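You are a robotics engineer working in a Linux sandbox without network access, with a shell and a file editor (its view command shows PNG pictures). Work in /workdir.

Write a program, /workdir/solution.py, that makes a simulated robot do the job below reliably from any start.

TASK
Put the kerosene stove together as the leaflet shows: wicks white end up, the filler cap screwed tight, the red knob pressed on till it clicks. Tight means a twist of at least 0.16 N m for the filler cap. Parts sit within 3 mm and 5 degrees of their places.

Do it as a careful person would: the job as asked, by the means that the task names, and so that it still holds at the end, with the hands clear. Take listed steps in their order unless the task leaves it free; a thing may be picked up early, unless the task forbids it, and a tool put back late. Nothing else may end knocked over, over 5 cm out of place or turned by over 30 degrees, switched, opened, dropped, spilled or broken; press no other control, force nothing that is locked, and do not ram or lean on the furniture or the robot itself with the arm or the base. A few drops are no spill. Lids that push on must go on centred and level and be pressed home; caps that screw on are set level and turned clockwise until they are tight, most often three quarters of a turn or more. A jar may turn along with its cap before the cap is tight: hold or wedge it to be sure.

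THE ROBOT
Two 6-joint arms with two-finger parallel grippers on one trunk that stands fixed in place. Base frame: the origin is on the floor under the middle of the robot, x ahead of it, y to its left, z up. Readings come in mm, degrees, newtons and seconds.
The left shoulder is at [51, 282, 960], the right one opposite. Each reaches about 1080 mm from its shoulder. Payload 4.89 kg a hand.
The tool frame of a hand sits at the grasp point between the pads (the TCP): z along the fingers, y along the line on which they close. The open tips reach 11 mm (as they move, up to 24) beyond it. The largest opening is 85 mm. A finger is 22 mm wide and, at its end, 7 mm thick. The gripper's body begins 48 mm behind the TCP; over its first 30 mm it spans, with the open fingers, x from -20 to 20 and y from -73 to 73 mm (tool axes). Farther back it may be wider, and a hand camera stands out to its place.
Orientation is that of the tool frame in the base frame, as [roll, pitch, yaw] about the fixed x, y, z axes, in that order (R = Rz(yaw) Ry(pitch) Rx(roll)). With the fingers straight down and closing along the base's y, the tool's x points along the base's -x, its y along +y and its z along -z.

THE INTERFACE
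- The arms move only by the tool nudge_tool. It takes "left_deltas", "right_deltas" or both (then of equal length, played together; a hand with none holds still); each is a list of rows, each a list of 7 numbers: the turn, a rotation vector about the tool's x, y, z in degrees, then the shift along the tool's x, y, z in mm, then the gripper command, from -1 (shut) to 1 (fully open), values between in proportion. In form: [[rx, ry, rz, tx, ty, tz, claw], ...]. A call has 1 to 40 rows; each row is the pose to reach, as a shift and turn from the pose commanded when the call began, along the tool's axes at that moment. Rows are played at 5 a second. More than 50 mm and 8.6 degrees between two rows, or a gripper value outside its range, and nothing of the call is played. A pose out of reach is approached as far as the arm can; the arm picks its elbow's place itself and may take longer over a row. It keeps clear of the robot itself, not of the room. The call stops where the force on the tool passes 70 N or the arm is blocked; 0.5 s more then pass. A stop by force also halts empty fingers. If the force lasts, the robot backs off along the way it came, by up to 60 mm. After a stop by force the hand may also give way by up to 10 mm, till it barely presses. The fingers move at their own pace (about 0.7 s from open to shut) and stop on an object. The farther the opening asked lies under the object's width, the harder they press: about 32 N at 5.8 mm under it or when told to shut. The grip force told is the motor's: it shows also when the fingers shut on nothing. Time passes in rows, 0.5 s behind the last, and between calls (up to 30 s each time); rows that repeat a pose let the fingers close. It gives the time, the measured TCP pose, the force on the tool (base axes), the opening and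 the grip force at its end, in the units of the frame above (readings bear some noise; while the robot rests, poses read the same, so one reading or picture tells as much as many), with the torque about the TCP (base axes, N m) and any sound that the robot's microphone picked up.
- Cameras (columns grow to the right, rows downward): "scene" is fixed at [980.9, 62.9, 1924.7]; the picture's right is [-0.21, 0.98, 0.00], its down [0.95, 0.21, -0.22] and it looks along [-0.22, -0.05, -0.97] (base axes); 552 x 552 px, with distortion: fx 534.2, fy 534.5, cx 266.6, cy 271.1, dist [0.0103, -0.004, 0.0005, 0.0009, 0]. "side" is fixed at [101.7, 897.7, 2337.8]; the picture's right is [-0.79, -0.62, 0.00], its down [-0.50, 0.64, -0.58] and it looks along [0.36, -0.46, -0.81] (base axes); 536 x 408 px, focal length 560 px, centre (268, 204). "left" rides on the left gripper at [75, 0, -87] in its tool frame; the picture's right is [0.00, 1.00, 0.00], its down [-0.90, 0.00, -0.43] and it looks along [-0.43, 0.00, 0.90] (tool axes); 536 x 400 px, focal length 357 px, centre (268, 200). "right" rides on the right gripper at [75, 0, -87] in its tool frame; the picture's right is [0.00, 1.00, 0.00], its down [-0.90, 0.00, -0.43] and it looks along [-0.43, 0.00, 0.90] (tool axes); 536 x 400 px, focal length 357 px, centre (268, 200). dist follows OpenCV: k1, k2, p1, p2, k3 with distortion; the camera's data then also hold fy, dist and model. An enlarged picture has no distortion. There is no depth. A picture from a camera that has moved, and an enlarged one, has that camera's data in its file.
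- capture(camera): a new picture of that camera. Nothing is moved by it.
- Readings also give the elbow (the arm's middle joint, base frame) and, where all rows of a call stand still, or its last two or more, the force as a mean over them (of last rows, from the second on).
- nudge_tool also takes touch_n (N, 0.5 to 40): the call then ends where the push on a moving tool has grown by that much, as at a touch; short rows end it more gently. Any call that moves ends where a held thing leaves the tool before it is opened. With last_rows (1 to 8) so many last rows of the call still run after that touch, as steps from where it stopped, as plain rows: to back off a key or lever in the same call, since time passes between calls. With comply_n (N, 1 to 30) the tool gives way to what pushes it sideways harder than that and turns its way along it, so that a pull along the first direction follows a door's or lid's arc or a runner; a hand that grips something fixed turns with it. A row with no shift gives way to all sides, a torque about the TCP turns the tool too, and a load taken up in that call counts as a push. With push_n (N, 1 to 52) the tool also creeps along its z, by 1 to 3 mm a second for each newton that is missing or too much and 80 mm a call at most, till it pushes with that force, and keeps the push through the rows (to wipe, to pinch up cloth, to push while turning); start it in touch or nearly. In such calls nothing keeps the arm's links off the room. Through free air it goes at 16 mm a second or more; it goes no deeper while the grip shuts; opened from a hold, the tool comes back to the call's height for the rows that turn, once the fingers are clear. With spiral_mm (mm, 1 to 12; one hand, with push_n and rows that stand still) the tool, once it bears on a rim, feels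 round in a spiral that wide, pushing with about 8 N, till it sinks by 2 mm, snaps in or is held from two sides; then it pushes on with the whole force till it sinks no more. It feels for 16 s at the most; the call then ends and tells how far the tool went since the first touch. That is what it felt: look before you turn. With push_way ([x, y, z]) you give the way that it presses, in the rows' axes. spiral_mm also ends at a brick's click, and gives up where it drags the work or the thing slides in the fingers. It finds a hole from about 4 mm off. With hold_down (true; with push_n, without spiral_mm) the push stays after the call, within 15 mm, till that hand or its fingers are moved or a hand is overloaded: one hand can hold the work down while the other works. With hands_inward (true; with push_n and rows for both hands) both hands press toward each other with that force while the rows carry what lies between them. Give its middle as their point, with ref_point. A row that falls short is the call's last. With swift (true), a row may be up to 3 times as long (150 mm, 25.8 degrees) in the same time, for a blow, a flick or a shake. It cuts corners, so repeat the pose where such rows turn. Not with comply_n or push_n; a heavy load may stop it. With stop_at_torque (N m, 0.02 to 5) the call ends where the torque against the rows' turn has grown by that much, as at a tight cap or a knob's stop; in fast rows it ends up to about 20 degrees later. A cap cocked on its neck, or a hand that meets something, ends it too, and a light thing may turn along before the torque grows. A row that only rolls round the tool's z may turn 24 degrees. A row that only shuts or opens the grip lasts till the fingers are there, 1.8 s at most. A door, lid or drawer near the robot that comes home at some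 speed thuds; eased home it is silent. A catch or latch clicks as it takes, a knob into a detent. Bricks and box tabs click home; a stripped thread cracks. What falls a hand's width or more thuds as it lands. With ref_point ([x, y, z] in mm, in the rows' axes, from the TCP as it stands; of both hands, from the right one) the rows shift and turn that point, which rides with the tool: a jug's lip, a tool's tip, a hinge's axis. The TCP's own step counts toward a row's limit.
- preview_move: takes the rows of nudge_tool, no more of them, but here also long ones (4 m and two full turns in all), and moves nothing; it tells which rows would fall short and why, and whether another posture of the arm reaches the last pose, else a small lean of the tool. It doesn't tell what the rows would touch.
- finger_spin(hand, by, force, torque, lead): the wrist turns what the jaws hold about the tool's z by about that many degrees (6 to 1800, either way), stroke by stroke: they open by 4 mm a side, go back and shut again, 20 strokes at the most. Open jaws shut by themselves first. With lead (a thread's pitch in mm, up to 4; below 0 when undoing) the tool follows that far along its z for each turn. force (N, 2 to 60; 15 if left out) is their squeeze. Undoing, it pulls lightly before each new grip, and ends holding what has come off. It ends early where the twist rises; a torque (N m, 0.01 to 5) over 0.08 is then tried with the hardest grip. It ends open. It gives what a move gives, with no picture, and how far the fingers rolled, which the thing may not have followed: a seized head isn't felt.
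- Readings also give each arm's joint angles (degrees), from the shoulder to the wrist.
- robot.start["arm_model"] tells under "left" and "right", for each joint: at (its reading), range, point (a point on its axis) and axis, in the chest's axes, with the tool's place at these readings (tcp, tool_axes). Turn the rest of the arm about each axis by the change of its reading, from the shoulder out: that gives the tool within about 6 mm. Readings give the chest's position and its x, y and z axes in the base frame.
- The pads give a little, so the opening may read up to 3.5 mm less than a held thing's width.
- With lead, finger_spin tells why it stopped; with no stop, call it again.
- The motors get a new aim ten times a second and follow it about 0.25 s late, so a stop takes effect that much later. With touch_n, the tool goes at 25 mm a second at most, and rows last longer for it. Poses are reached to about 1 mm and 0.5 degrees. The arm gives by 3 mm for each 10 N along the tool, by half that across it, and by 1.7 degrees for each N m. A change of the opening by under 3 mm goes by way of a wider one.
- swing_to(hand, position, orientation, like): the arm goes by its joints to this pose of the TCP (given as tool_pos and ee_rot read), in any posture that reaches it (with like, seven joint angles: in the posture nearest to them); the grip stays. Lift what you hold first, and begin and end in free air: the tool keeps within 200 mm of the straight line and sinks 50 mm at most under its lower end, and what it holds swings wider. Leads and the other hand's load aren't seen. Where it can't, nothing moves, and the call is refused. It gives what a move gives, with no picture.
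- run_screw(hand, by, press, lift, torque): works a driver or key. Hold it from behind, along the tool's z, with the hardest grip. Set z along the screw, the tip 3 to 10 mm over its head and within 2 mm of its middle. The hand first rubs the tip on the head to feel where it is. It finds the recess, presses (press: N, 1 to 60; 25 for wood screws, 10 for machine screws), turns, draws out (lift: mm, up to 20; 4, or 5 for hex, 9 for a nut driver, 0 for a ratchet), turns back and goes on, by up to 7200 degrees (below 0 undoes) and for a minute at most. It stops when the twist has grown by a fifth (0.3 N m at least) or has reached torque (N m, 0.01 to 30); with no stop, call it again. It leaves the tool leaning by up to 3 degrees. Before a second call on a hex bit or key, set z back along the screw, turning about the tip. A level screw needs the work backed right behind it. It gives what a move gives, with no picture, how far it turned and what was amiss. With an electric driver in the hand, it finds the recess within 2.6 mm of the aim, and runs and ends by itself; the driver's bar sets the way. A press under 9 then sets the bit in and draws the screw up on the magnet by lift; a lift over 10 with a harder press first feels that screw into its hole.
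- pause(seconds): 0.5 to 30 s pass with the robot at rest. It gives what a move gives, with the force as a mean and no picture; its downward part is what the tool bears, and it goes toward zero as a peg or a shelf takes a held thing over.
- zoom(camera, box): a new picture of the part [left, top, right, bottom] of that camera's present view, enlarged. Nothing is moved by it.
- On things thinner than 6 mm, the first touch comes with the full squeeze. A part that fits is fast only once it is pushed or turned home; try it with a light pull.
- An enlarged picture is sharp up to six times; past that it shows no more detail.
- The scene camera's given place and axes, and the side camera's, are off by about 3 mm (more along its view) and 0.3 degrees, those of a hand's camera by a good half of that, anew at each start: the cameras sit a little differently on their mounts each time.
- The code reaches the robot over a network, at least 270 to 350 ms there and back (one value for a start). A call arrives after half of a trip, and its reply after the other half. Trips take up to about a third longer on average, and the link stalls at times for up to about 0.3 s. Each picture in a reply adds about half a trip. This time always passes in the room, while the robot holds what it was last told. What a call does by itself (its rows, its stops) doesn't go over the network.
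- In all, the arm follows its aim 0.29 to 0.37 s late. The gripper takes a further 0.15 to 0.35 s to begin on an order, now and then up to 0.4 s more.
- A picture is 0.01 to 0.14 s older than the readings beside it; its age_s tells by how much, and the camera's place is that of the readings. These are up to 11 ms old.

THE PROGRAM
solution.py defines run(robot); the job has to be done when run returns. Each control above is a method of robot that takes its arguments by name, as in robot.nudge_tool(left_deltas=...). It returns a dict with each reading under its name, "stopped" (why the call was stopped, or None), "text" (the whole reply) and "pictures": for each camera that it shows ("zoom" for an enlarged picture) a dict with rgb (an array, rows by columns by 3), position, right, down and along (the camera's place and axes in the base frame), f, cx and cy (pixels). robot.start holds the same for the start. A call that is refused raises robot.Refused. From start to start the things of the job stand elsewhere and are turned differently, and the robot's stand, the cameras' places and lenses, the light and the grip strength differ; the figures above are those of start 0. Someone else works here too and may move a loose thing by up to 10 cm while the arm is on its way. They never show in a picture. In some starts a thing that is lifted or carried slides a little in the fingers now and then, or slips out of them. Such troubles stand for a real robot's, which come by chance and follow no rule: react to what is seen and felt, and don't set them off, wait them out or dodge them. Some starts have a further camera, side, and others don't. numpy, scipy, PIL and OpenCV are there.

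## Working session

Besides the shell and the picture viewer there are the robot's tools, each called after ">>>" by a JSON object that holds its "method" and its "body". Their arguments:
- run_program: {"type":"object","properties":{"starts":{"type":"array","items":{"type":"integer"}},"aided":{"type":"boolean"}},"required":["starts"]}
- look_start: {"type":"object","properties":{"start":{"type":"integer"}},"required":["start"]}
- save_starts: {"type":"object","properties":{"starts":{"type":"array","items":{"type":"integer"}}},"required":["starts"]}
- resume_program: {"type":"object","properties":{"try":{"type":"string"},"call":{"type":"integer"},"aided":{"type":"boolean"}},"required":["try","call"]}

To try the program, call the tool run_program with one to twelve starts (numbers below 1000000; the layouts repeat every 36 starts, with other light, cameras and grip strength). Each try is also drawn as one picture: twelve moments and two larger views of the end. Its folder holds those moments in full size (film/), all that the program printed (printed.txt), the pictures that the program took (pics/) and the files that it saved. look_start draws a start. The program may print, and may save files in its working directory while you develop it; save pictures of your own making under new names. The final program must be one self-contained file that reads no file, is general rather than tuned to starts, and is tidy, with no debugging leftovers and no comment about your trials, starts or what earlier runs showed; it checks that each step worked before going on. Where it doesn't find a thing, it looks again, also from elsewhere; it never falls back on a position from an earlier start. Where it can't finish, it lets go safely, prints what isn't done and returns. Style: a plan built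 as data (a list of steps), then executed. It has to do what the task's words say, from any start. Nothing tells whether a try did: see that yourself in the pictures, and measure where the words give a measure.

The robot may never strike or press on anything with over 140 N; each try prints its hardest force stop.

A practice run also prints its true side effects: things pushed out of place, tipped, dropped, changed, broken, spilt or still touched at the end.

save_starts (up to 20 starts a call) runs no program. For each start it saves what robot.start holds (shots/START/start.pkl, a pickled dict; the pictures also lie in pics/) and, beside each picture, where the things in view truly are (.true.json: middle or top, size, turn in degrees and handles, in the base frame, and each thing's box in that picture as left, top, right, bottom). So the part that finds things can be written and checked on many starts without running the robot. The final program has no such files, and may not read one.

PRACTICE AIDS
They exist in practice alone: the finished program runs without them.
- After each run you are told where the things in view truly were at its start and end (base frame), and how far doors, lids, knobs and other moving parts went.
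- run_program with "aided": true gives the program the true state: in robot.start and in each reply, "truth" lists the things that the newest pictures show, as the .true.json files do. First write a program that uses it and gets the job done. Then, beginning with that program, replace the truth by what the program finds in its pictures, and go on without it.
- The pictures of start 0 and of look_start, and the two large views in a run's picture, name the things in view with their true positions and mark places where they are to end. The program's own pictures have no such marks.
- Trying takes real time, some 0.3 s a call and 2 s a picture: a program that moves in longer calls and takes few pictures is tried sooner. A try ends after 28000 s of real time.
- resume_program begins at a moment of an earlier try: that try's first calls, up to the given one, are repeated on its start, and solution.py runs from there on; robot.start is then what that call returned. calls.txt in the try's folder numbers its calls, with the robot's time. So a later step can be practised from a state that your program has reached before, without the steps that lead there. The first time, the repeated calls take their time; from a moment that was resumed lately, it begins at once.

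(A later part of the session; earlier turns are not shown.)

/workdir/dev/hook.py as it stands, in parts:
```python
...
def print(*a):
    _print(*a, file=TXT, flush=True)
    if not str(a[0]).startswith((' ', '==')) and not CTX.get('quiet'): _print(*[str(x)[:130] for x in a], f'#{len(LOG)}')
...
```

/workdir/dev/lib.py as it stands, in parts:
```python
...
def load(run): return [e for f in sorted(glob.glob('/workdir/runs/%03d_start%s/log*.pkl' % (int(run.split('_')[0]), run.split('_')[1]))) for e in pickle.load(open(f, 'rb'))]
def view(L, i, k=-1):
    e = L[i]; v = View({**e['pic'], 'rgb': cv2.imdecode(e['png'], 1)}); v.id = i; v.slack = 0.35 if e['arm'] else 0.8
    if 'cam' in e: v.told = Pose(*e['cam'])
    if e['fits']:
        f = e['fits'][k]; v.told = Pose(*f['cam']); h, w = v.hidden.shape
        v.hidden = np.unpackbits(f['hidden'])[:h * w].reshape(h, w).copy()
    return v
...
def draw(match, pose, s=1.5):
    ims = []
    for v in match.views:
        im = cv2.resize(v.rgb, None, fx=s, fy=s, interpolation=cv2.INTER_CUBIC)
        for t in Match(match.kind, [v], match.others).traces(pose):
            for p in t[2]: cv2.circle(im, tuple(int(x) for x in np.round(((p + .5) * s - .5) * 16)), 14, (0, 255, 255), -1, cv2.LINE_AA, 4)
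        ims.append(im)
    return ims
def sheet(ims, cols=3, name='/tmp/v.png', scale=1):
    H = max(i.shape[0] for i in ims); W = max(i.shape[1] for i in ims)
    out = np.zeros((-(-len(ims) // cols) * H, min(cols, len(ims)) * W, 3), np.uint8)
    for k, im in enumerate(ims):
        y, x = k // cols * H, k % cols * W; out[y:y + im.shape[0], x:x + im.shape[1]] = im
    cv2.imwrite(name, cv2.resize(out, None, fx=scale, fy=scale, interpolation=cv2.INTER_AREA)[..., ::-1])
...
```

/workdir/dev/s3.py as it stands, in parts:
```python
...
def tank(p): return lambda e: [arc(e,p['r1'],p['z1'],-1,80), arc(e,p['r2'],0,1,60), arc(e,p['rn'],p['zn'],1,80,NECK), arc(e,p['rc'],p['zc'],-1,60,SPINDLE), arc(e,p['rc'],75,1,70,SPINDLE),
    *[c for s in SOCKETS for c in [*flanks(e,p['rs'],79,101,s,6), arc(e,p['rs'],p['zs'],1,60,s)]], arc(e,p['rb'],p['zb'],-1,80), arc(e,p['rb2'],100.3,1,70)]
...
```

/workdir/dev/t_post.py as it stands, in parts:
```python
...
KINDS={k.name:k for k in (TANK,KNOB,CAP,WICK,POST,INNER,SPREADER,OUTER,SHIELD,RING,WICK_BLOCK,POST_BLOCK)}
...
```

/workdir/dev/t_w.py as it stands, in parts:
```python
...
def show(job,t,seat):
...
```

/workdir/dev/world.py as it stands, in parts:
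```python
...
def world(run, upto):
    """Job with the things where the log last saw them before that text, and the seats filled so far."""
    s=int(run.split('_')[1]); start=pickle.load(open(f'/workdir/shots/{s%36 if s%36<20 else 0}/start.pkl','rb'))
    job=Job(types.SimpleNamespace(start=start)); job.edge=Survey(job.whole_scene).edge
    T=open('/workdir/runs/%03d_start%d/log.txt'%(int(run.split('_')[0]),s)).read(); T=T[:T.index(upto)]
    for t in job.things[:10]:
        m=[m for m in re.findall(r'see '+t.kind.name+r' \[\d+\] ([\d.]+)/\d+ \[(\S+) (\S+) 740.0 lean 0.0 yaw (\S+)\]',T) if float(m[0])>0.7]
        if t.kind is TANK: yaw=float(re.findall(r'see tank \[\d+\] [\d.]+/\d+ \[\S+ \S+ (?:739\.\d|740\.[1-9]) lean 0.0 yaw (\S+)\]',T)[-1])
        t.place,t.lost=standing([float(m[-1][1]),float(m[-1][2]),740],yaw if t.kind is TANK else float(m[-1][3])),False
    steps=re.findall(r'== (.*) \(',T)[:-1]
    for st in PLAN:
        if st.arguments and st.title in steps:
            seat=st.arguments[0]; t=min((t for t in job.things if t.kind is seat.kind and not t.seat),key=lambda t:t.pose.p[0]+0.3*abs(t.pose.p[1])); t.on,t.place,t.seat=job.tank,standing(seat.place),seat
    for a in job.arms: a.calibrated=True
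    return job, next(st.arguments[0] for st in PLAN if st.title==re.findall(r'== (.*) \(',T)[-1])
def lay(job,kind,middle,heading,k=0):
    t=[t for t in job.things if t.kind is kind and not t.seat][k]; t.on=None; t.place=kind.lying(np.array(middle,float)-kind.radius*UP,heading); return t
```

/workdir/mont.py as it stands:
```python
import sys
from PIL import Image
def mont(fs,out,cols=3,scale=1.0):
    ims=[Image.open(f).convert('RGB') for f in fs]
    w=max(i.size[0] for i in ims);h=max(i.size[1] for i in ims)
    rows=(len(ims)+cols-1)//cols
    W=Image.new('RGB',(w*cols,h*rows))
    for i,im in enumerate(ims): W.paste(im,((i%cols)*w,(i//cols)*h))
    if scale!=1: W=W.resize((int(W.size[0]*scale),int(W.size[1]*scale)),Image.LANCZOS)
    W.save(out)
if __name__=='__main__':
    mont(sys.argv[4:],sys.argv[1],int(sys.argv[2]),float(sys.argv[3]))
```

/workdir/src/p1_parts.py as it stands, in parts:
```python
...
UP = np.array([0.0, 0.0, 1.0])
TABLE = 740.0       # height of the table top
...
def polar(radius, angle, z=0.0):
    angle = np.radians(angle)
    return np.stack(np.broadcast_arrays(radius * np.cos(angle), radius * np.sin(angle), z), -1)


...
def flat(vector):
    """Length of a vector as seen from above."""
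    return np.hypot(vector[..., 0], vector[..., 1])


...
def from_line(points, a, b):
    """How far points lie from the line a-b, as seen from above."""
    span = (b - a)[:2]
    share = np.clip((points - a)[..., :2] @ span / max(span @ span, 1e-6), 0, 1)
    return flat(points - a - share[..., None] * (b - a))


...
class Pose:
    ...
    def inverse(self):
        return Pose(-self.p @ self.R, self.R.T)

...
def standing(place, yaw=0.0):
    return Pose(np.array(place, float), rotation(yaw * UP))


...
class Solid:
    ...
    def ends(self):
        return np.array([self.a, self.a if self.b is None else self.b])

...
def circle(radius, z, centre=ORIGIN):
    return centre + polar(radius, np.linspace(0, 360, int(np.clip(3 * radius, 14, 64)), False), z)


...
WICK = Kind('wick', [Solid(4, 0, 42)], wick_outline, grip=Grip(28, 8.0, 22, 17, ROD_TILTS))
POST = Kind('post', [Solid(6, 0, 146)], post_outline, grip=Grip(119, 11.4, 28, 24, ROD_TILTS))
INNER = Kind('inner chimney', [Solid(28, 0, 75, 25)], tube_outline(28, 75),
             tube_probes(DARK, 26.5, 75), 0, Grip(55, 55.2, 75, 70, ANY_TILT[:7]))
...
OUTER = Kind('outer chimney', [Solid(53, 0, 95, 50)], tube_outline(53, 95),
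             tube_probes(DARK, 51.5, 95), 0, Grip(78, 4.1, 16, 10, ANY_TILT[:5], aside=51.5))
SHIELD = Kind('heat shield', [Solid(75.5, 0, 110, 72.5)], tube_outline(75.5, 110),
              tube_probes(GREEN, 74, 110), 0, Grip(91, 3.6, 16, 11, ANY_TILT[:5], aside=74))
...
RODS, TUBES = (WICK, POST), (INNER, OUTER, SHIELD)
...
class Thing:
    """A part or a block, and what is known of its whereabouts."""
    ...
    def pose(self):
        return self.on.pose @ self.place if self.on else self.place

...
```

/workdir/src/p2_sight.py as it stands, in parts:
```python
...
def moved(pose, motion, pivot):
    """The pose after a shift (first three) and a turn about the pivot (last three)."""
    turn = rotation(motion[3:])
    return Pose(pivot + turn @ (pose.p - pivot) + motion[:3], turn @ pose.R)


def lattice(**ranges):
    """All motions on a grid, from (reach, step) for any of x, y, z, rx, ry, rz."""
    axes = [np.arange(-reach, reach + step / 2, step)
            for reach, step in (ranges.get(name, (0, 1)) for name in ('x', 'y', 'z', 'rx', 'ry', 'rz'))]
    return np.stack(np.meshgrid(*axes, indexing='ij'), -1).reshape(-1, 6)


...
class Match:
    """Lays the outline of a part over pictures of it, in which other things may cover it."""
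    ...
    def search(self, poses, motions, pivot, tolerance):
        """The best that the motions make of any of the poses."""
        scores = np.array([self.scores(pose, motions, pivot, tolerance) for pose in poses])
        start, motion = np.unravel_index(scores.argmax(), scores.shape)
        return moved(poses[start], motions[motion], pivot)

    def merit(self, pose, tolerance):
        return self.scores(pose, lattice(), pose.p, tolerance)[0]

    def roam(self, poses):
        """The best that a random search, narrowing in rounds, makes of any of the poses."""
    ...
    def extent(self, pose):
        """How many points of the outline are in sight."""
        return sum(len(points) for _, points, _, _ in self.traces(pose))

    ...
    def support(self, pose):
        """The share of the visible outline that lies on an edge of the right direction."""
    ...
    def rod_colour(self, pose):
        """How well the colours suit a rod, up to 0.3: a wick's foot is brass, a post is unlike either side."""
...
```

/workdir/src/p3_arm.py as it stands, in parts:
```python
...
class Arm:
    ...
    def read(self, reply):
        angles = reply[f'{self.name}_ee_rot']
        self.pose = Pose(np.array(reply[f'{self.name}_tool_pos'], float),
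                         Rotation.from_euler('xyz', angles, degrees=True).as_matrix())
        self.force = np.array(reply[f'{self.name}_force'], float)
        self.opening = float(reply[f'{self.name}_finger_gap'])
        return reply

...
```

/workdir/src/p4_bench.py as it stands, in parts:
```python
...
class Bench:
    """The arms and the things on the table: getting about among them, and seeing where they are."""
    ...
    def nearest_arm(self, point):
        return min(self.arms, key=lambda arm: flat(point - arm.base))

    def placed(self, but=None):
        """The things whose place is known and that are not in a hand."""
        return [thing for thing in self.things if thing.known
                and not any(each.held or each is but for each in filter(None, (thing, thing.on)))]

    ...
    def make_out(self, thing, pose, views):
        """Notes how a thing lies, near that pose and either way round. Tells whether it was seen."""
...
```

View /tmp/v.png

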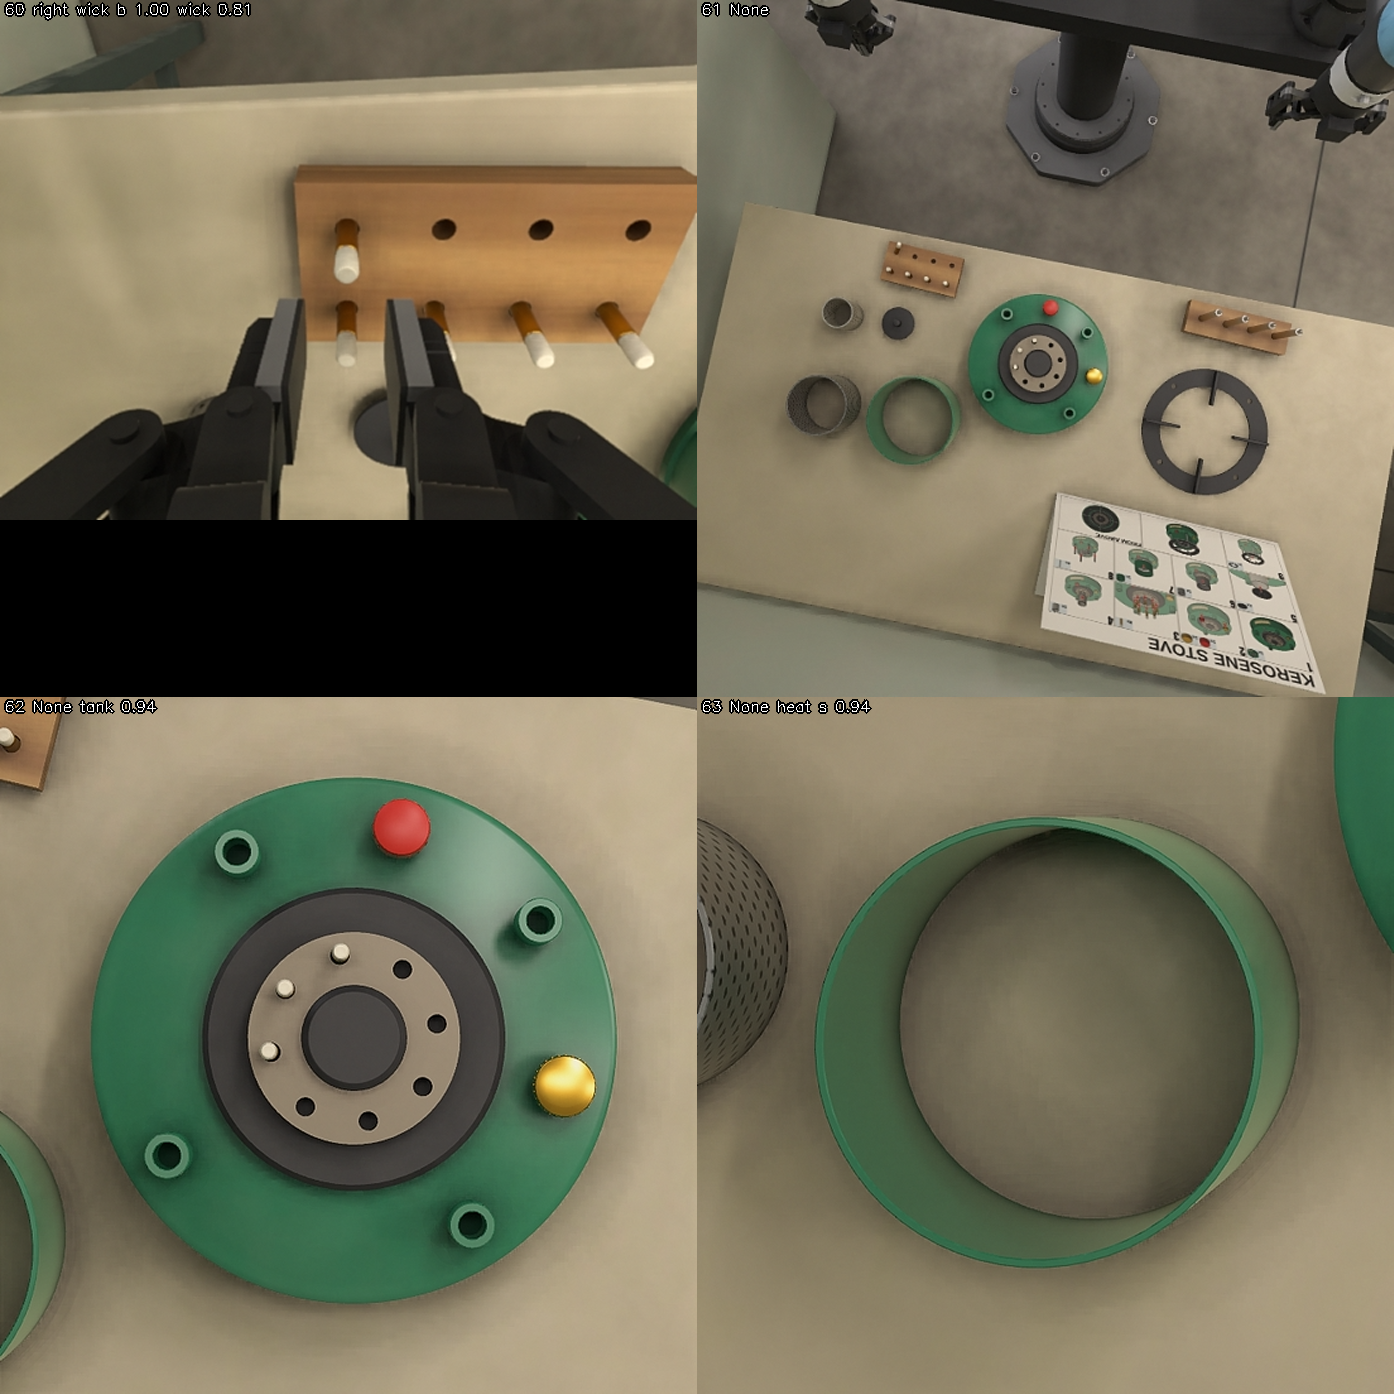

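```bash
cd /workdir && python dev/lv.py 46_252 "[65,70,71,72]" 4 0.8; sed -n 345,1730p runs/046_start252/log.txt | grep -E "LEAD" | awk '{print $2,$3,$4,$5,$6,$7,$8,$9,$10,$11,$12}' | sed -n 1,12p
```

```text
(429, 1716, 3)
91 [ 665. -240.] 0.76 [655.0 -253.0 740.0 lean 0.0 yaw
92 [ 665. -360.] 0.61 [634.2 -306.1 744.0 lean 90.0 yaw
93 [ 785. -240.] 0.48 [717.5 -225.9 819.0 lean 90.0 yaw
94 [ 785. -360.] 0.62 [786.7 -330.7 744.0 lean 90.0 yaw
95 [ 665. -120.] 0.69 [647.0 -174.0 815.0 lean 0.0 yaw
96 [ 665. -480.] 0.43 [603.0 -510.0 819.0 lean 90.0 yaw
97 [ 785. -120.] 0.55 [711.6 -165.3 744.0 lean 90.0 yaw
98 [ 785. -480.] 0.33 [760.3 -406.7 819.0 lean 90.0 yaw
99 [ 905. -240.] 0.47 [938.1 -299.8 819.0 lean 90.0 yaw
109 [ 905. -360.] 0.53 [909.0 -342.0 815.0 lean 0.0 yaw
110 [665. 0.] 0.55 [704.0 21.0 815.0 lean 0.0 yaw 0.0]
111 [ 905. -120.] 0.75 [879.0 -65.0 740.0 lean 0.0 yaw
```

View /tmp/v.png

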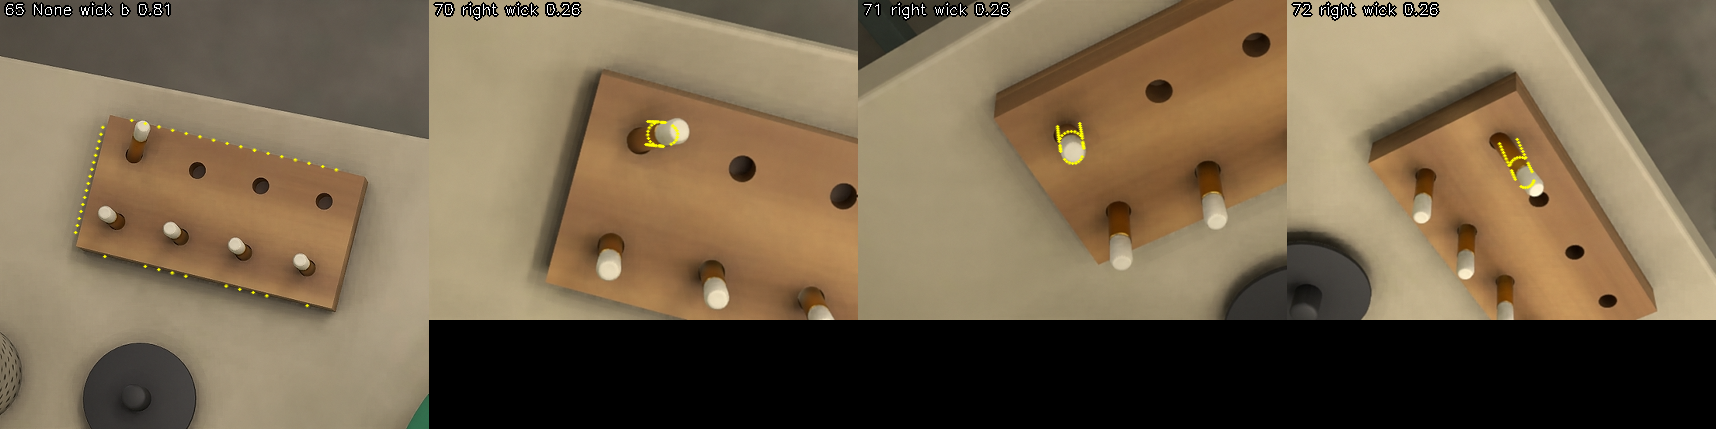

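```bash
cd /workdir && cat runs/046_start254/printed.txt | cut -c1-150 | head; python - <<'E'
import re
T=open('/workdir/runs/046_start254/log.txt').read()
i=T.index('inner chimney slipped')
print(T[i-900:i+100])
E
python mont.py /tmp/v.png 1 1 runs/046_start254/film.png 2>/dev/null; ls runs/046_start254/film
```

```text
set the inner chimney on: the inner chimney slipped out of the fingers #96
found inner chimney on None [ 858 -173  768] lean 89 to -91  #143
set the inner chimney on: there is no way to grip the inner chimney #143
set the inner chimney on: there is no way to grip the inner chimney #151
set the inner chimney on: there is no way to grip the inner chimney #159
set the inner chimney on: there is no way to grip the inner chimney #167
set the inner chimney on: there is no way to grip the inner chimney #175
set the inner chimney on: there is no way to grip the inner chimney #183
set the inner chimney on: there is no way to grip the inner chimney #191
set the inner chimney on: there is no way to grip the inner chimney #199
67.1 740.0 lean 0.0 yaw 0.0]
   see outer chimney [94] 0.88/82 [1066.6 -460.7 740.0 lean 0.0 yaw 0.0]
   273r t648 n9 [ 866.5 -466.8  857.4] F[ 0.6 -0.1  0.3] g75.1/0 {'touch_n': 4} 
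   see inner chimney [95] 0.90/112 [869.3 -467.3 740.0 lean 0.0 yaw 0.0]
   see outer chimney [95] 0.89/47 [1067.2 -460.8 740.0 lean 0.0 yaw 0.0]
   275r t651 n10 [ 866.3 -466.1  814.4] F[ 0.6 -0.6  0.1] g75.1/0 {'touch_n': 4} 
   276r t654 n2 [ 866.4 -466.   814.7] F[0.1 0.  2. ] g55.9/32  
  GRASP inner chimney right head -10 tilt 8 gap 55.9 hold [ 6.9 -0.  74.1]
   277r t656 n6 [ 867.3 -466.5  848. ] F[-0.8  0.6 -0.3] g55.6/31 {'touch_n': 12} 
   278r t658 n4 [ 867.5 -468.3  955.4] F[ 0.7  0.4 -1. ] g55.6/31  
   279r t662 n17 [822.7 -24.2 955. ] F[-0.6 -0.3  0.7] g1.8/2  stopped in row 17 (right hand): the held thing left the tool; the commanded pose is now the measured one
set the inner chimney on: the inner chimney slipped out of the fingers
   280l t666 n12 [ 398.3  330.6 1040.4] F[ 1.  -0.3  0.5] g
00_0s.png
01_37s.png
02_87s.png
03_130s.png
04_187s.png
05_360s.png
06_552s.png
07_761s.png
08_937s.png
09_1046s.png
10_1190s.png
11_1268s.png
```

View /workdir/runs/046_start254/film.png

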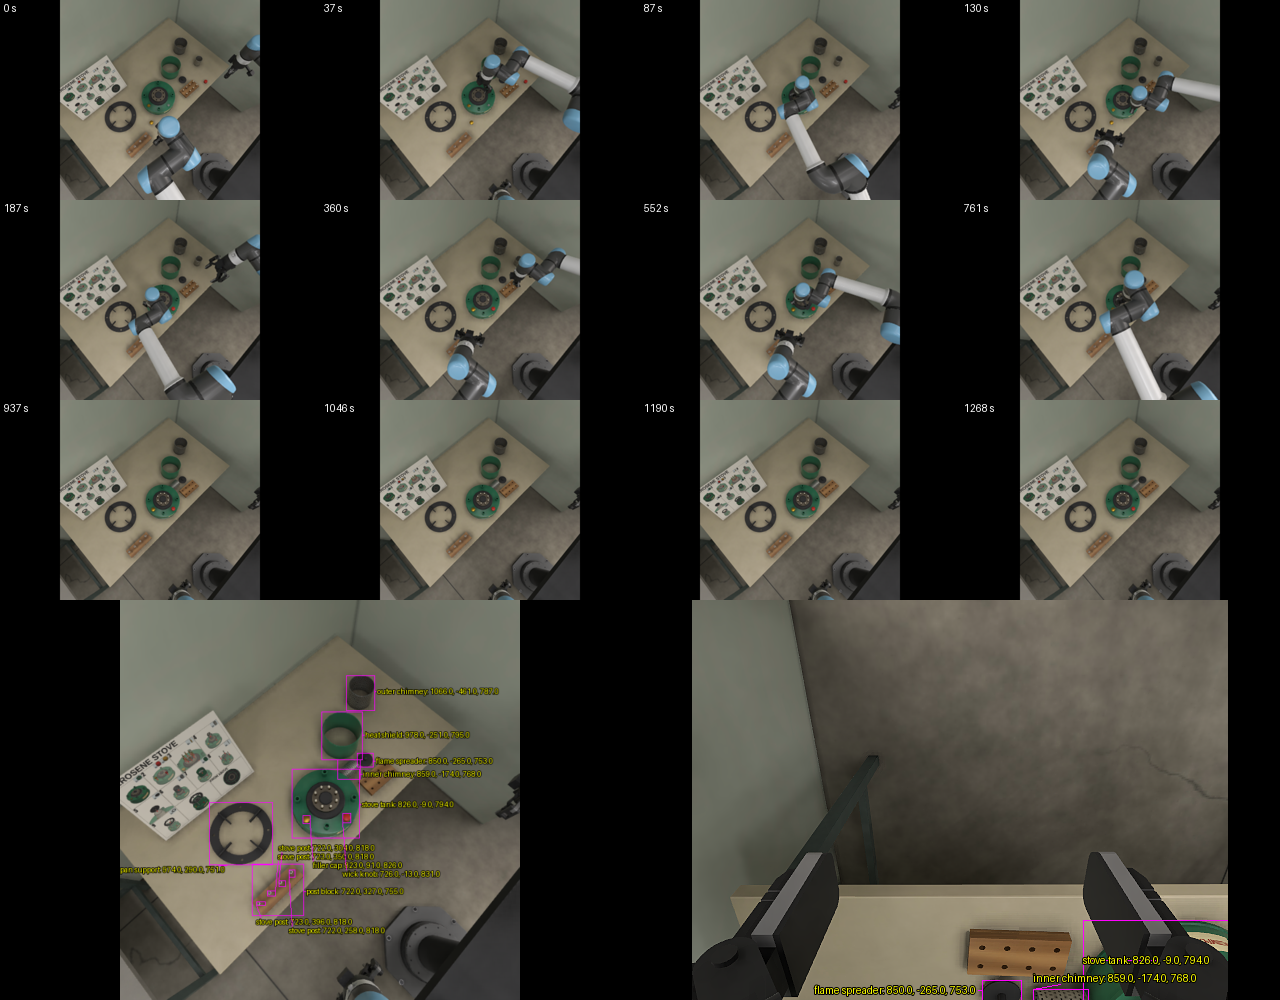

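```bash
cd /workdir && for r in 023 024 025 029 030 032 038 042 046; do for d in runs/${r}_start*; do grep -H -E "^found|not found" $d/printed.txt | sed -E 's#runs/##; s#/printed.txt:# #; s/ +#[0-9]+//' ; done; done | awk '{ $1=$1; print }' | sort -k3,4 | cut -c1-110; for r in 023 024 025 029 030 032 038 042 046; do cat runs/${r}_start*/printed.txt; done | grep -o "the [a-z ]* slipped" | sort | uniq -c
```

```text
024_start11 found heat shield on None [792 80 875] lean 4 to -174
024_start11 found heat shield on tank [802 80 870] lean 0 to 34
025_start51 found heat shield on None [ 961 -178 792] lean 0 to -89
046_start254 found inner chimney on None [ 858 -173 768] lean 89 to -91
046_start255 found inner chimney on None [ 814 -109 847] lean 82 to 82
046_start255 found inner chimney on None [ 859 -393 768] lean 89 to 126
025_start2 found outer chimney on None [1122 -444 792] lean 90 to -165
025_start8 found outer chimney on None [1121 -294 792] lean 90 to -172
025_start8 found outer chimney on None [1121 -294 792] lean 90 to -172
030_start187 found post on post block [675 311 817] lean 0 to 3
038_start217 put wick 2 in: the wick is not found
046_start252 put wick 4 in: the wick is not found
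024_start2 found wick on None [ 758 -197 761] lean 90 to -164
024_start2 found wick on None [ 794 -195 756] lean 91 to 88
024_start2 found wick on wick block [ 779 -192 765] lean 0 to -150
024_start4 found wick on None [ 710 -208 760] lean 91 to 62
024_start4 found wick on None [ 710 -215 760] lean 90 to 73
024_start5 found wick on wick block [ 650 -167 765] lean 1 to 18
024_start8 found wick on wick block [ 727 -173 765] lean 11 to -76
029_start20 found wick on wick block [ 808 -279 765] lean 1 to 138
029_start21 found wick on wick block [ 728 -230 765] lean 1 to 129
029_start36 found wick on None [ 619 -244 742] lean 85 to 91
029_start36 found wick on None [ 687 -197 760] lean 85 to 166
029_start40 found wick on None [ 714 -290 761] lean 92 to -61
030_start188 found wick on wick block [ 791 -220 765] lean 0 to 114
038_start197 found wick on wick block [ 777 -136 765] lean 0 to 15
042_start217 found wick on None [ 810 -307 779] lean 1 to 152
042_start229 found wick on None [ 690 -210 761] lean 86 to -177
042_start230 found wick on None [ 681 -270 744] lean 87 to 131
042_start230 found wick on wick block [ 717 -200 765] lean 6 to -161
042_start230 found wick on wick block [ 718 -199 765] lean 1 to 16
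046_start240 found wick on wick block [ 660 -313 765] lean 0 to -176
046_start240 found wick on wick block [ 660 -313 765] lean 1 to 112
046_start255 found wick on None [ 700 -408 761] lean 92 to -38
046_start255 found wick on wick block [ 724 -361 765] lean 0 to -154
      3 the filler cap slipped
      2 the flame spreader slipped
      4 the heat shield slipped
      6 the inner chimney slipped
      8 the outer chimney slipped
      7 the pan support slipped
      1 the post slipped
      2 the red knob slipped
      4 the tank slipped
     20 the wick slipped
```

```bash
cd /workdir/dev && cat > t_mc2.py <<'E'
from t_w import *
import collections
kind=dict(i=INNER,o=OUTER,s=SHIELD,w=WICK,p=POST)[sys.argv[1]]; rng=np.random.default_rng(1); C=collections.Counter(); N=int(sys.argv[2])
runs=[f'42_{s}' for s in (217,224,225,226,227,228,229,230,231,232,233,234)]+[f'46_{s}' for s in (237,238,239,241,253,256,257,258)]; t0=time.time()
def room_of(job,t):
    pts=t.pose(np.vstack([circle(kind.radius,z)[::2] for z in np.linspace(0,kind.height,6)]))
    return min(np.max([from_line(q,*s.ends())-s.outer,q[:,2]-s.top],0).min() for o in job.placed(but=t) for s in o.kind.solids for q in [o.pose.inverse()(pts)])
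for n in range(N):
    run=rng.choice(runs)
    T=open(f'/workdir/runs/0{run[:2]}_start{run[3:]}/log.txt').read(); i=T.index(f'== set the {kind.name} on' if kind in TUBES else f'== put {kind.name} {rng.integers(1,9 if kind is WICK else 5)} in'); i=T.index('\n',i)
    job,seat=world(run,T[i:i+80])
    src=[t for t in job.things if t.kind is kind and not t.seat][0].pose.p*[1,1,0]+TABLE*UP
    while True:
        mid=src+rng.random()*(job.tank.pose.p-src)+[*rng.normal(0,40,2),kind.radius]; head=rng.uniform(90,270) if kind in TUBES else rng.uniform(0,360)
        t=lay(job,kind,mid,head)
        if room_of(job,t)>0 and mid[0]>job.edge+10: break
    way=polar(2.0,head+rng.choice([90,-90]))
    for _ in range(rng.integers(0,50)):
        t=lay(job,kind,mid+way,head)
        if room_of(job,t)<0 or mid[0]<job.edge+15: break
        mid=mid+way
    t=lay(job,kind,mid,head)
    if len(sys.argv)>3 and n not in eval(sys.argv[3]): continue
    r=show(job,t,seat); C[' '.join(r.split()[:3 if 'tips' in r else 1])]+=1
    if not r.startswith(('direct','spare')) or len(sys.argv)>3: print(n,run,mid.round(),round(head),'room',round(room_of(job,t)),'reach',round(flat(mid-job.nearest_arm(mid).base)),r,flush=True)
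print(C, round(time.time()-t0))
E
(timeout 560 python t_mc2.py i 60 > /tmp/mi.txt 2>&1 &) ; timeout 560 python t_mc2.py o 60 > /tmp/mo.txt 2>&1; cat /tmp/mi.txt /tmp/mo.txt
```

```text
Traceback (most recent call last):
  File "/workdir/dev/t_mc2.py", line 11, in <module>
    job,seat=world(run,T[i:i+80])
             ~~~~~^^^^^^^^^^^^^^^
  File "/workdir/dev/world.py", line 13, in world
    t.place,t.lost=standing([float(m[-1][1]),float(m[-1][2]),740],yaw if t.kind is TANK else float(m[-1][3])),False
                                   ~^^^^
IndexError: list index out of range
0 42_232 [1141. -265.  793.] 149 room 69 reach 1092 there is no way to grip the outer chimney 41s
2 42_233 [1073. -402.  793.] 240 room 130 reach 1013 there is no way to grip the outer chimney 87s
3 42_228 [1030. -262.  793.] 166 room 13 reach 983 there is no way to grip the outer chimney 70s
4 46_256 [1051. -455.  793.] 229 room 64 reach 992 there is no way to grip the outer chimney 42s
7 42_228 [ 944. -300.  793.] 105 room 0 reach 893 there is no way to grip the outer chimney 76s
9 46_253 [ 966. -455.  793.] 226 room 31 reach 907 there is no way to grip the outer chimney 19s
10 46_258 [1058. -392.  793.] 255 room 87 reach 999 there is no way to grip the outer chimney 64s
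11 46_238 [1097. -289.  793.] 115 room 122 reach 1045 there is no way to grip the outer chimney 68s
14 42_231 [1178. -321.  793.] 239 room 131 reach 1122 there is no way to grip the outer chimney 62s
```

```bash
cd /workdir && python - <<'E'
import re,glob
rows=[]
for d in sorted(glob.glob('runs/043_start*')+glob.glob('runs/045_start*')):
    T=open(d+'/log.txt').read()
    for sec in T.split('\n== ')[1:]:
        if 'DROP' in sec:
            title=sec.split(' (')[0]
            rows.append((re.search(r'DROP (.*)',sec)[1], d[5:], [re.sub(r'found .*? on ','',x).strip() for x in re.findall(r'\nfound .*',sec)][:2], 'FAILED' in sec))
for r in sorted(rows): 
    if not r[0].startswith(('wick','post')): print(*r)
E
```

```text
filler cap row 1 043_start21 [] False
filler cap row 1 043_start6 [] False
filler cap row 1 045_start6 [] True
filler cap row 3 043_start0 [] False
filler cap row 3 043_start15 [] False
filler cap row 3 045_start15 [] False
flame spreader row 0 043_start12 [] False
flame spreader row 0 043_start3 [] False
flame spreader row 0 045_start12 [] False
flame spreader row 0 045_start3 [] False
flame spreader row 1 043_start6 [] False
flame spreader row 1 045_start6 [] False
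flame spreader row 3 043_start9 [] True
flame spreader row 3 045_start9 [] True
heat shield row 2 043_start18 [] False
heat shield row 2 045_start18 [] False
inner chimney row 1 043_start21 [] False
inner chimney row 1 043_start9 ['None [ 628 -380  768] lean 89 to -105', 'None [ 628 -380  769] lean 89 to -105'] True
inner chimney row 1 045_start9 [] True
inner chimney row 2 043_start15 [] False
inner chimney row 2 045_start15 [] False
inner chimney row 3 043_start18 [] False
inner chimney row 3 045_start18 [] False
pan support row 1 043_start15 [] False
pan support row 1 045_start15 [] False
pan support row 3 043_start21 [] False
red knob row 1 043_start15 [] False
red knob row 1 043_start6 [] False
red knob row 1 043_start9 [] False
red knob row 1 045_start15 [] False
red knob row 1 045_start6 [] False
red knob row 1 045_start9 [] False
red knob row 2 043_start21 ['None [ 681 -415  752] lean 91 to 133'] False
```

```bash
cd /workdir && for d in runs/043_start9 runs/045_start9 runs/045_start6; do echo $d; grep -vE "^ " $d/log.txt | grep -vE "^==" | cut -c1-140 | uniq | head -24; done; sed -n 1,3p /tmp/mi.txt; cd dev; python - <<'E'
from t_w import *
for run in [f'42_{s}' for s in (217,224,225,226,227,228,229,230,231,232,233,234)]+[f'46_{s}' for s in (237,238,239,241,253,256,257,258)]:
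    T=open(f'/workdir/runs/0{run[:2]}_start{run[3:]}/log.txt').read(); i=T.index('== put wick 1 in')
    for k in Bench.LOOSE:
        m=[float(m) for m in re.findall(r'see '+k.name+r' \[\d+\] ([\d.]+)/\d+',T[:i])]
        if max(m)<0.75: print(run,k.name,m)
E
```

```text
runs/043_start9
DROP red knob row 1
press the red knob on: the red knob slipped out of the fingers
DROP wick row 2
put wick 1 in: the wick slipped out of the fingers
found wick on None [734 -78 760] lean 88 to -48 
DROP wick row 2
put wick 1 in: the wick slipped out of the fingers
found wick on None [ 637 -139  744] lean 90 to 83 
DROP inner chimney row 1
set the inner chimney on: the inner chimney slipped out of the fingers
found inner chimney on None [ 628 -380  768] lean 89 to -105 
set the inner chimney on: the right hand was stopped on its way: stopped in row 8 (right hand): the arm was blocked (forearm on something ou
set the inner chimney on: the right hand was stopped on its way: stopped in row 7 (right hand): the arm was blocked (forearm on something ou
set the inner chimney on: the right hand was stopped on its way: stopped in row 8 (right hand): the arm was blocked (forearm on something ou
set the inner chimney on: the right hand was stopped on its way: stopped in row 7 (right hand): the arm was blocked (forearm on something ou
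set the inner chimney on: the right hand was stopped on its way: stopped in row 8 (right hand): the arm was blocked (forearm on something ou
set the inner chimney on: the inner chimney is not where it was expected
found inner chimney on None [ 628 -380  769] lean 89 to -105 
set the inner chimney on: the right hand was stopped on its way: stopped in row 8 (right hand): the arm was blocked (forearm on something ou
set the inner chimney on: the inner chimney is not where it was expected
FAILED set the inner chimney on
DROP flame spreader row 3
set the flame spreader on: the flame spreader slipped out of the fingers
set the flame spreader on: the flame spreader meets nothing to stand on
runs/045_start9
DROP red knob row 1
press the red knob on: the red knob slipped out of the fingers
DROP wick row 2
put wick 1 in: the wick slipped out of the fingers
found wick on wick block [716 -79 765] lean 8 to -167 
DROP wick row 3
put wick 2 in: the wick slipped out of the fingers
found wick on None [ 725 -119  761] lean 91 to 8 
put on None [682.5 -53.3 744.0 lean 90.0 yaw -135.6]
DROP inner chimney row 1
set the inner chimney on: the inner chimney slipped out of the fingers
set the inner chimney on: the inner chimney is not found
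FAILED set the inner chimney on
DROP flame spreader row 3
set the flame spreader on: the flame spreader slipped out of the fingers
set the flame spreader on: the flame spreader meets nothing to stand on
put on None [777.4 -279.7 740.0 lean 0.0 yaw 0.0]
set the flame spreader on: the flame spreader meets nothing to stand on
put on None [776.6 -279.7 740.0 lean 0.0 yaw 0.0]
set the flame spreader on: the flame spreader meets nothing to stand on
put on None [776.3 -279.2 740.0 lean 0.0 yaw 0.0]
set the flame spreader on: the flame spreader meets nothing to stand on
put on None [776.0 -279.4 740.0 lean 0.0 yaw 0.0]
set the flame spreader on: the flame spreader meets nothing to stand on
runs/045_start6
DROP red knob row 1
press the red knob on: the red knob slipped out of the fingers
DROP filler cap row 1
screw the filler cap on: the filler cap slipped out of the fingers
screw the filler cap on: the filler cap is not found
FAILED screw the filler cap on
DROP wick row 0
put wick 3 in: the wick slipped out of the fingers
found wick on None [ 741 -204  760] lean 91 to 52 
DROP wick row 1
put wick 3 in: the wick slipped out of the fingers
found wick on wick block [ 740 -183  765] lean 0 to 108 
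set the inner chimney on: the inner chimney is not where it was expected
DROP flame spreader row 1
set the flame spreader on: the flame spreader slipped out of the fingers
DROP post row 3
put post 3 in: the post slipped out of the fingers
found post on None [823 240 746] lean 90 to -63 
DROP post row 0
put post 3 in: the post slipped out of the fingers
found post on None [802 374 748] lean 88 to -77 
put post 3 in: the post is not where it was expected
found post on None [821 239 747] lean 88 to -65 
put post 3 in: the post is not where it was expected
Traceback (most recent call last):
  File "/workdir/dev/t_mc2.py", line 11, in <module>
    job,seat=world(run,T[i:i+80])
42_226 post block [0.72]
46_257 heat shield [0.69]
46_257 post block [0.74]
46_257 outer chimney [0.7]
```

```bash
cd /workdir/dev && sed -i 's/if float(m\[0\])>0.7\]/if float(m[0])>0.65]/' world.py && cat t_lead2.py | head -40; cat t_post.py; cat ed.py
```

```text
import sys, time; sys.path.insert(0,'/workdir/dev')
from lib import *
cases=pickle.load(open('/tmp/lead_cases.pkl','rb'))
K={'wick':WICK,'post':POST}
def old(kind, view, tile, alike):
    match, eye, step = Match(kind, [view]), view.camera.p, np.clip(np.degrees(4 / kind.size), 3, 15)
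    best = (0.0, None, eye)
    for place in (tile, tile + 75 * UP):
        motions = lattice(x=(TILE / 2 + 4, 2), y=(TILE / 2 + 4, 2))
        for other in alike:
            motions = motions[~other.covers(eye, eye + 1.5 * (place + motions[:, :3] - eye), 3)]
        poses = [standing(place, yaw) for yaw in np.arange(0, kind.symmetry or 1, step)]
        if not kind.symmetry:
            poses += [kind.lying(place, heading) for heading in np.arange(0, 180, step)]
        pose = match.search(poses, motions, place, 1.2)
        best = max(best, (match.merit(pose, 1.2), pose, eye), key=lambda lead: lead[0])
    return best
def new(kind, view, tile, alike):
    match, eye, step = Match(kind, [view]), view.camera.p, np.clip(np.degrees(3 / kind.size), 3, 15)
    fits = []
    for place in (tile, tile + 75 * UP):
        motions = lattice(x=(TILE / 2 + 4, 2), y=(TILE / 2 + 4, 2))
        for other in alike:
            motions = motions[~other.covers(eye, eye + 1.5 * (place + motions[:, :3] - eye), 3)]
        poses = [standing(place, yaw) for yaw in np.arange(0, kind.symmetry or 1, step)]
        if not kind.symmetry:
            poses += [kind.lying(place, heading) for heading in np.arange(0, 360 if kind is WICK else 180, step)]
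        fits += [match.search([pose], motions, place, 1.2) for pose in poses]
    near = lattice(x=(2, 1), y=(2, 1), rz=(step / 2, step / 4))
    fits = [match.search([pose], near, pose(kind.middle), 1.2) for pose in sorted(fits, key=lambda pose: -match.merit(pose, 1.2))[:12]]
    scores = [match.merit(pose, 1.2) + (np.clip(match.brass_end(pose) - 0.3, -0.3, 0) if kind is WICK else 0) for pose in fits]
    return max(scores), fits[np.argmax(scores)], eye
rng=np.random.default_rng(0)
part=int(sys.argv[1])
for n,(name,kn,png,pic,cam,c,tilt,others) in enumerate(cases):
    tile=np.array([*(c[:2]+rng.uniform(-40,40,2)),TABLE])
    if n%2!=part or kn!='wick': continue
    kind=K[kn]; v=View({**pic,'rgb':cv2.imdecode(png,1)}); v.told=Pose(*cam)
    alike=[Thing(kind,standing(np.array(p)-kind.middle)) for p,t in others if t<20]
    out=f'{name:10s} z{c[2]:.0f} t{tilt:3.0f}'
from lib import *
KINDS={k.name:k for k in (TANK,KNOB,CAP,WICK,POST,INNER,SPREADER,OUTER,SHIELD,RING,WICK_BLOCK,POST_BLOCK)}
def cases(run,kind='post'):
    L=load(run); seen=set()
    for i,e in enumerate(L):
        F=[f for f in e['fits'] if f['kind']==kind and f['views'][0]==i]
        if F and Pose(F[0]['p'],F[0]['R']).lean>20 or (F and len(F[0]['views'])==3 and len(F)>3):
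            V=[view(L,j) for j in F[0]['views']]; first=Pose(F[0]['p'],F[0]['R']); last=Pose(F[-1]['p'],F[-1]['R'])
            O=[Thing(KINDS[n],Pose(p,R)) for n,p,R in e['things']]
            O=[o for o in O if not (o.kind.name==kind and o.pose.lean>20 and flat(o.middle-last(o.kind.middle))<25) and flat(o.pose.p-last.p)<400]
            yield i,V,O,first,last
def sup(m,pose,slack):
    old=[v.slack for v in m.views]
    for v in m.views: v.slack=slack
    s=m.support(pose)
    for v,o in zip(m.views,old): v.slack=o
    return s
if __name__=='__main__':
  for run in ('45_6','45_3'):
    for i,V,O,first,last in cases(run):
        if run=='45_3' and i>260: break
        m=Match(POST,V,O); mid=last(POST.middle)
        true=[POST.lying(np.array([802,375,740.]),-77),POST.lying(np.array([823,241,740.]),-63)]
        t=min(true,key=lambda t:flat(t(POST.middle)-mid)); ok=flat(t(POST.middle)-mid)<8
        E=Match(Kind('ends',POST.solids,post_ends),V,O)
        print(run,i,len(V),'T' if ok or run=='45_3' else 'F',mid.round(),round(last.lean),[round(sup(m,last,s),2) for s in (.35,.8,1.3,2)],'col',round(m.rod_colour(last),2),'ends',round(sup(E,last,1.3),2),'merit',round(m.merit(last,0.4),2),'| true',[round(sup(m,t,s),2) for s in (.35,1.3)] if ok else '')
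"""usage: from ed import *; with ed('p4') as e: e(old, new)"""
import glob
class ed:
    def __init__(s, n): s.p = glob.glob(f'/workdir/src/{n}*.py')[0] if not n.endswith('.py') else n; s.s = open(s.p).read()
    def __enter__(s): return s
    def __exit__(s, t, *a):
        if t is None: open(s.p, 'w').write(s.s)
    def __call__(s, a, b):
        assert s.s.count(a) == 1, (s.s.count(a), a); s.s = s.s.replace(a, b)
    def span(s, a, b, new):
        i = s.s.index(a); j = s.s.index(b, i) if b else len(s.s); s.s = s.s[:i] + new + s.s[j:]
```

```bash
cd /workdir/dev && cat > t_lean.py <<'E'
from t_post import *
import types, time
L=load('46_252')
def bench(i):
    b=Bench.__new__(Bench); b.things=[Thing(KINDS[n],Pose(p,R)) for n,p,R in L[i]['things']]; return b
b=bench(70); V=[view(L,j) for j in (70,71,72)]; t=Thing(WICK); b.things.append(t)
pose=standing([653,-288.5,745]); t0=time.time()
lean=np.degrees(9/WICK.size)
poses=[moved(pose,np.array([0,0,6,*polar(k*lean,a)]),pose.p) for k in (1,2) for a in range(0,360,45//k)]
m=Match(WICK,V,b.placed()); p=m.roam(poses); print(p(WICK.middle),p.lean,m.support(p),time.time()-t0)
print(b.make_out(t,p,V), t.place and (t.middle,t.pose.lean,m.support(t.pose),m.rod_colour(t.pose)),m.extent(p),Match(WICK,V).extent(p), m.rod_colour(p))
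for i in (73,91):
    v=view(L,i); mm=Match(WICK,[v]); q=mm.search([p],lattice(x=(4,1),y=(4,1)),p.p,1.2); print(i,mm.merit(q,1.2),mm.rod_colour(q))
sheet(draw(m,t.pose if t.place else p,1))
E
python t_lean.py
```

```text
[ 648.87 -284.91  772.71] 27.57926393039422 0.5 2.7080869674682617
True (array([ 648.34, -284.31,  772.04]), 23.99888227745253, np.float64(0.7074829931972789), 0.3) 148 174 0.3
73 0.7223244940093972 0.3
91 0.6162901876210993 0.3
```

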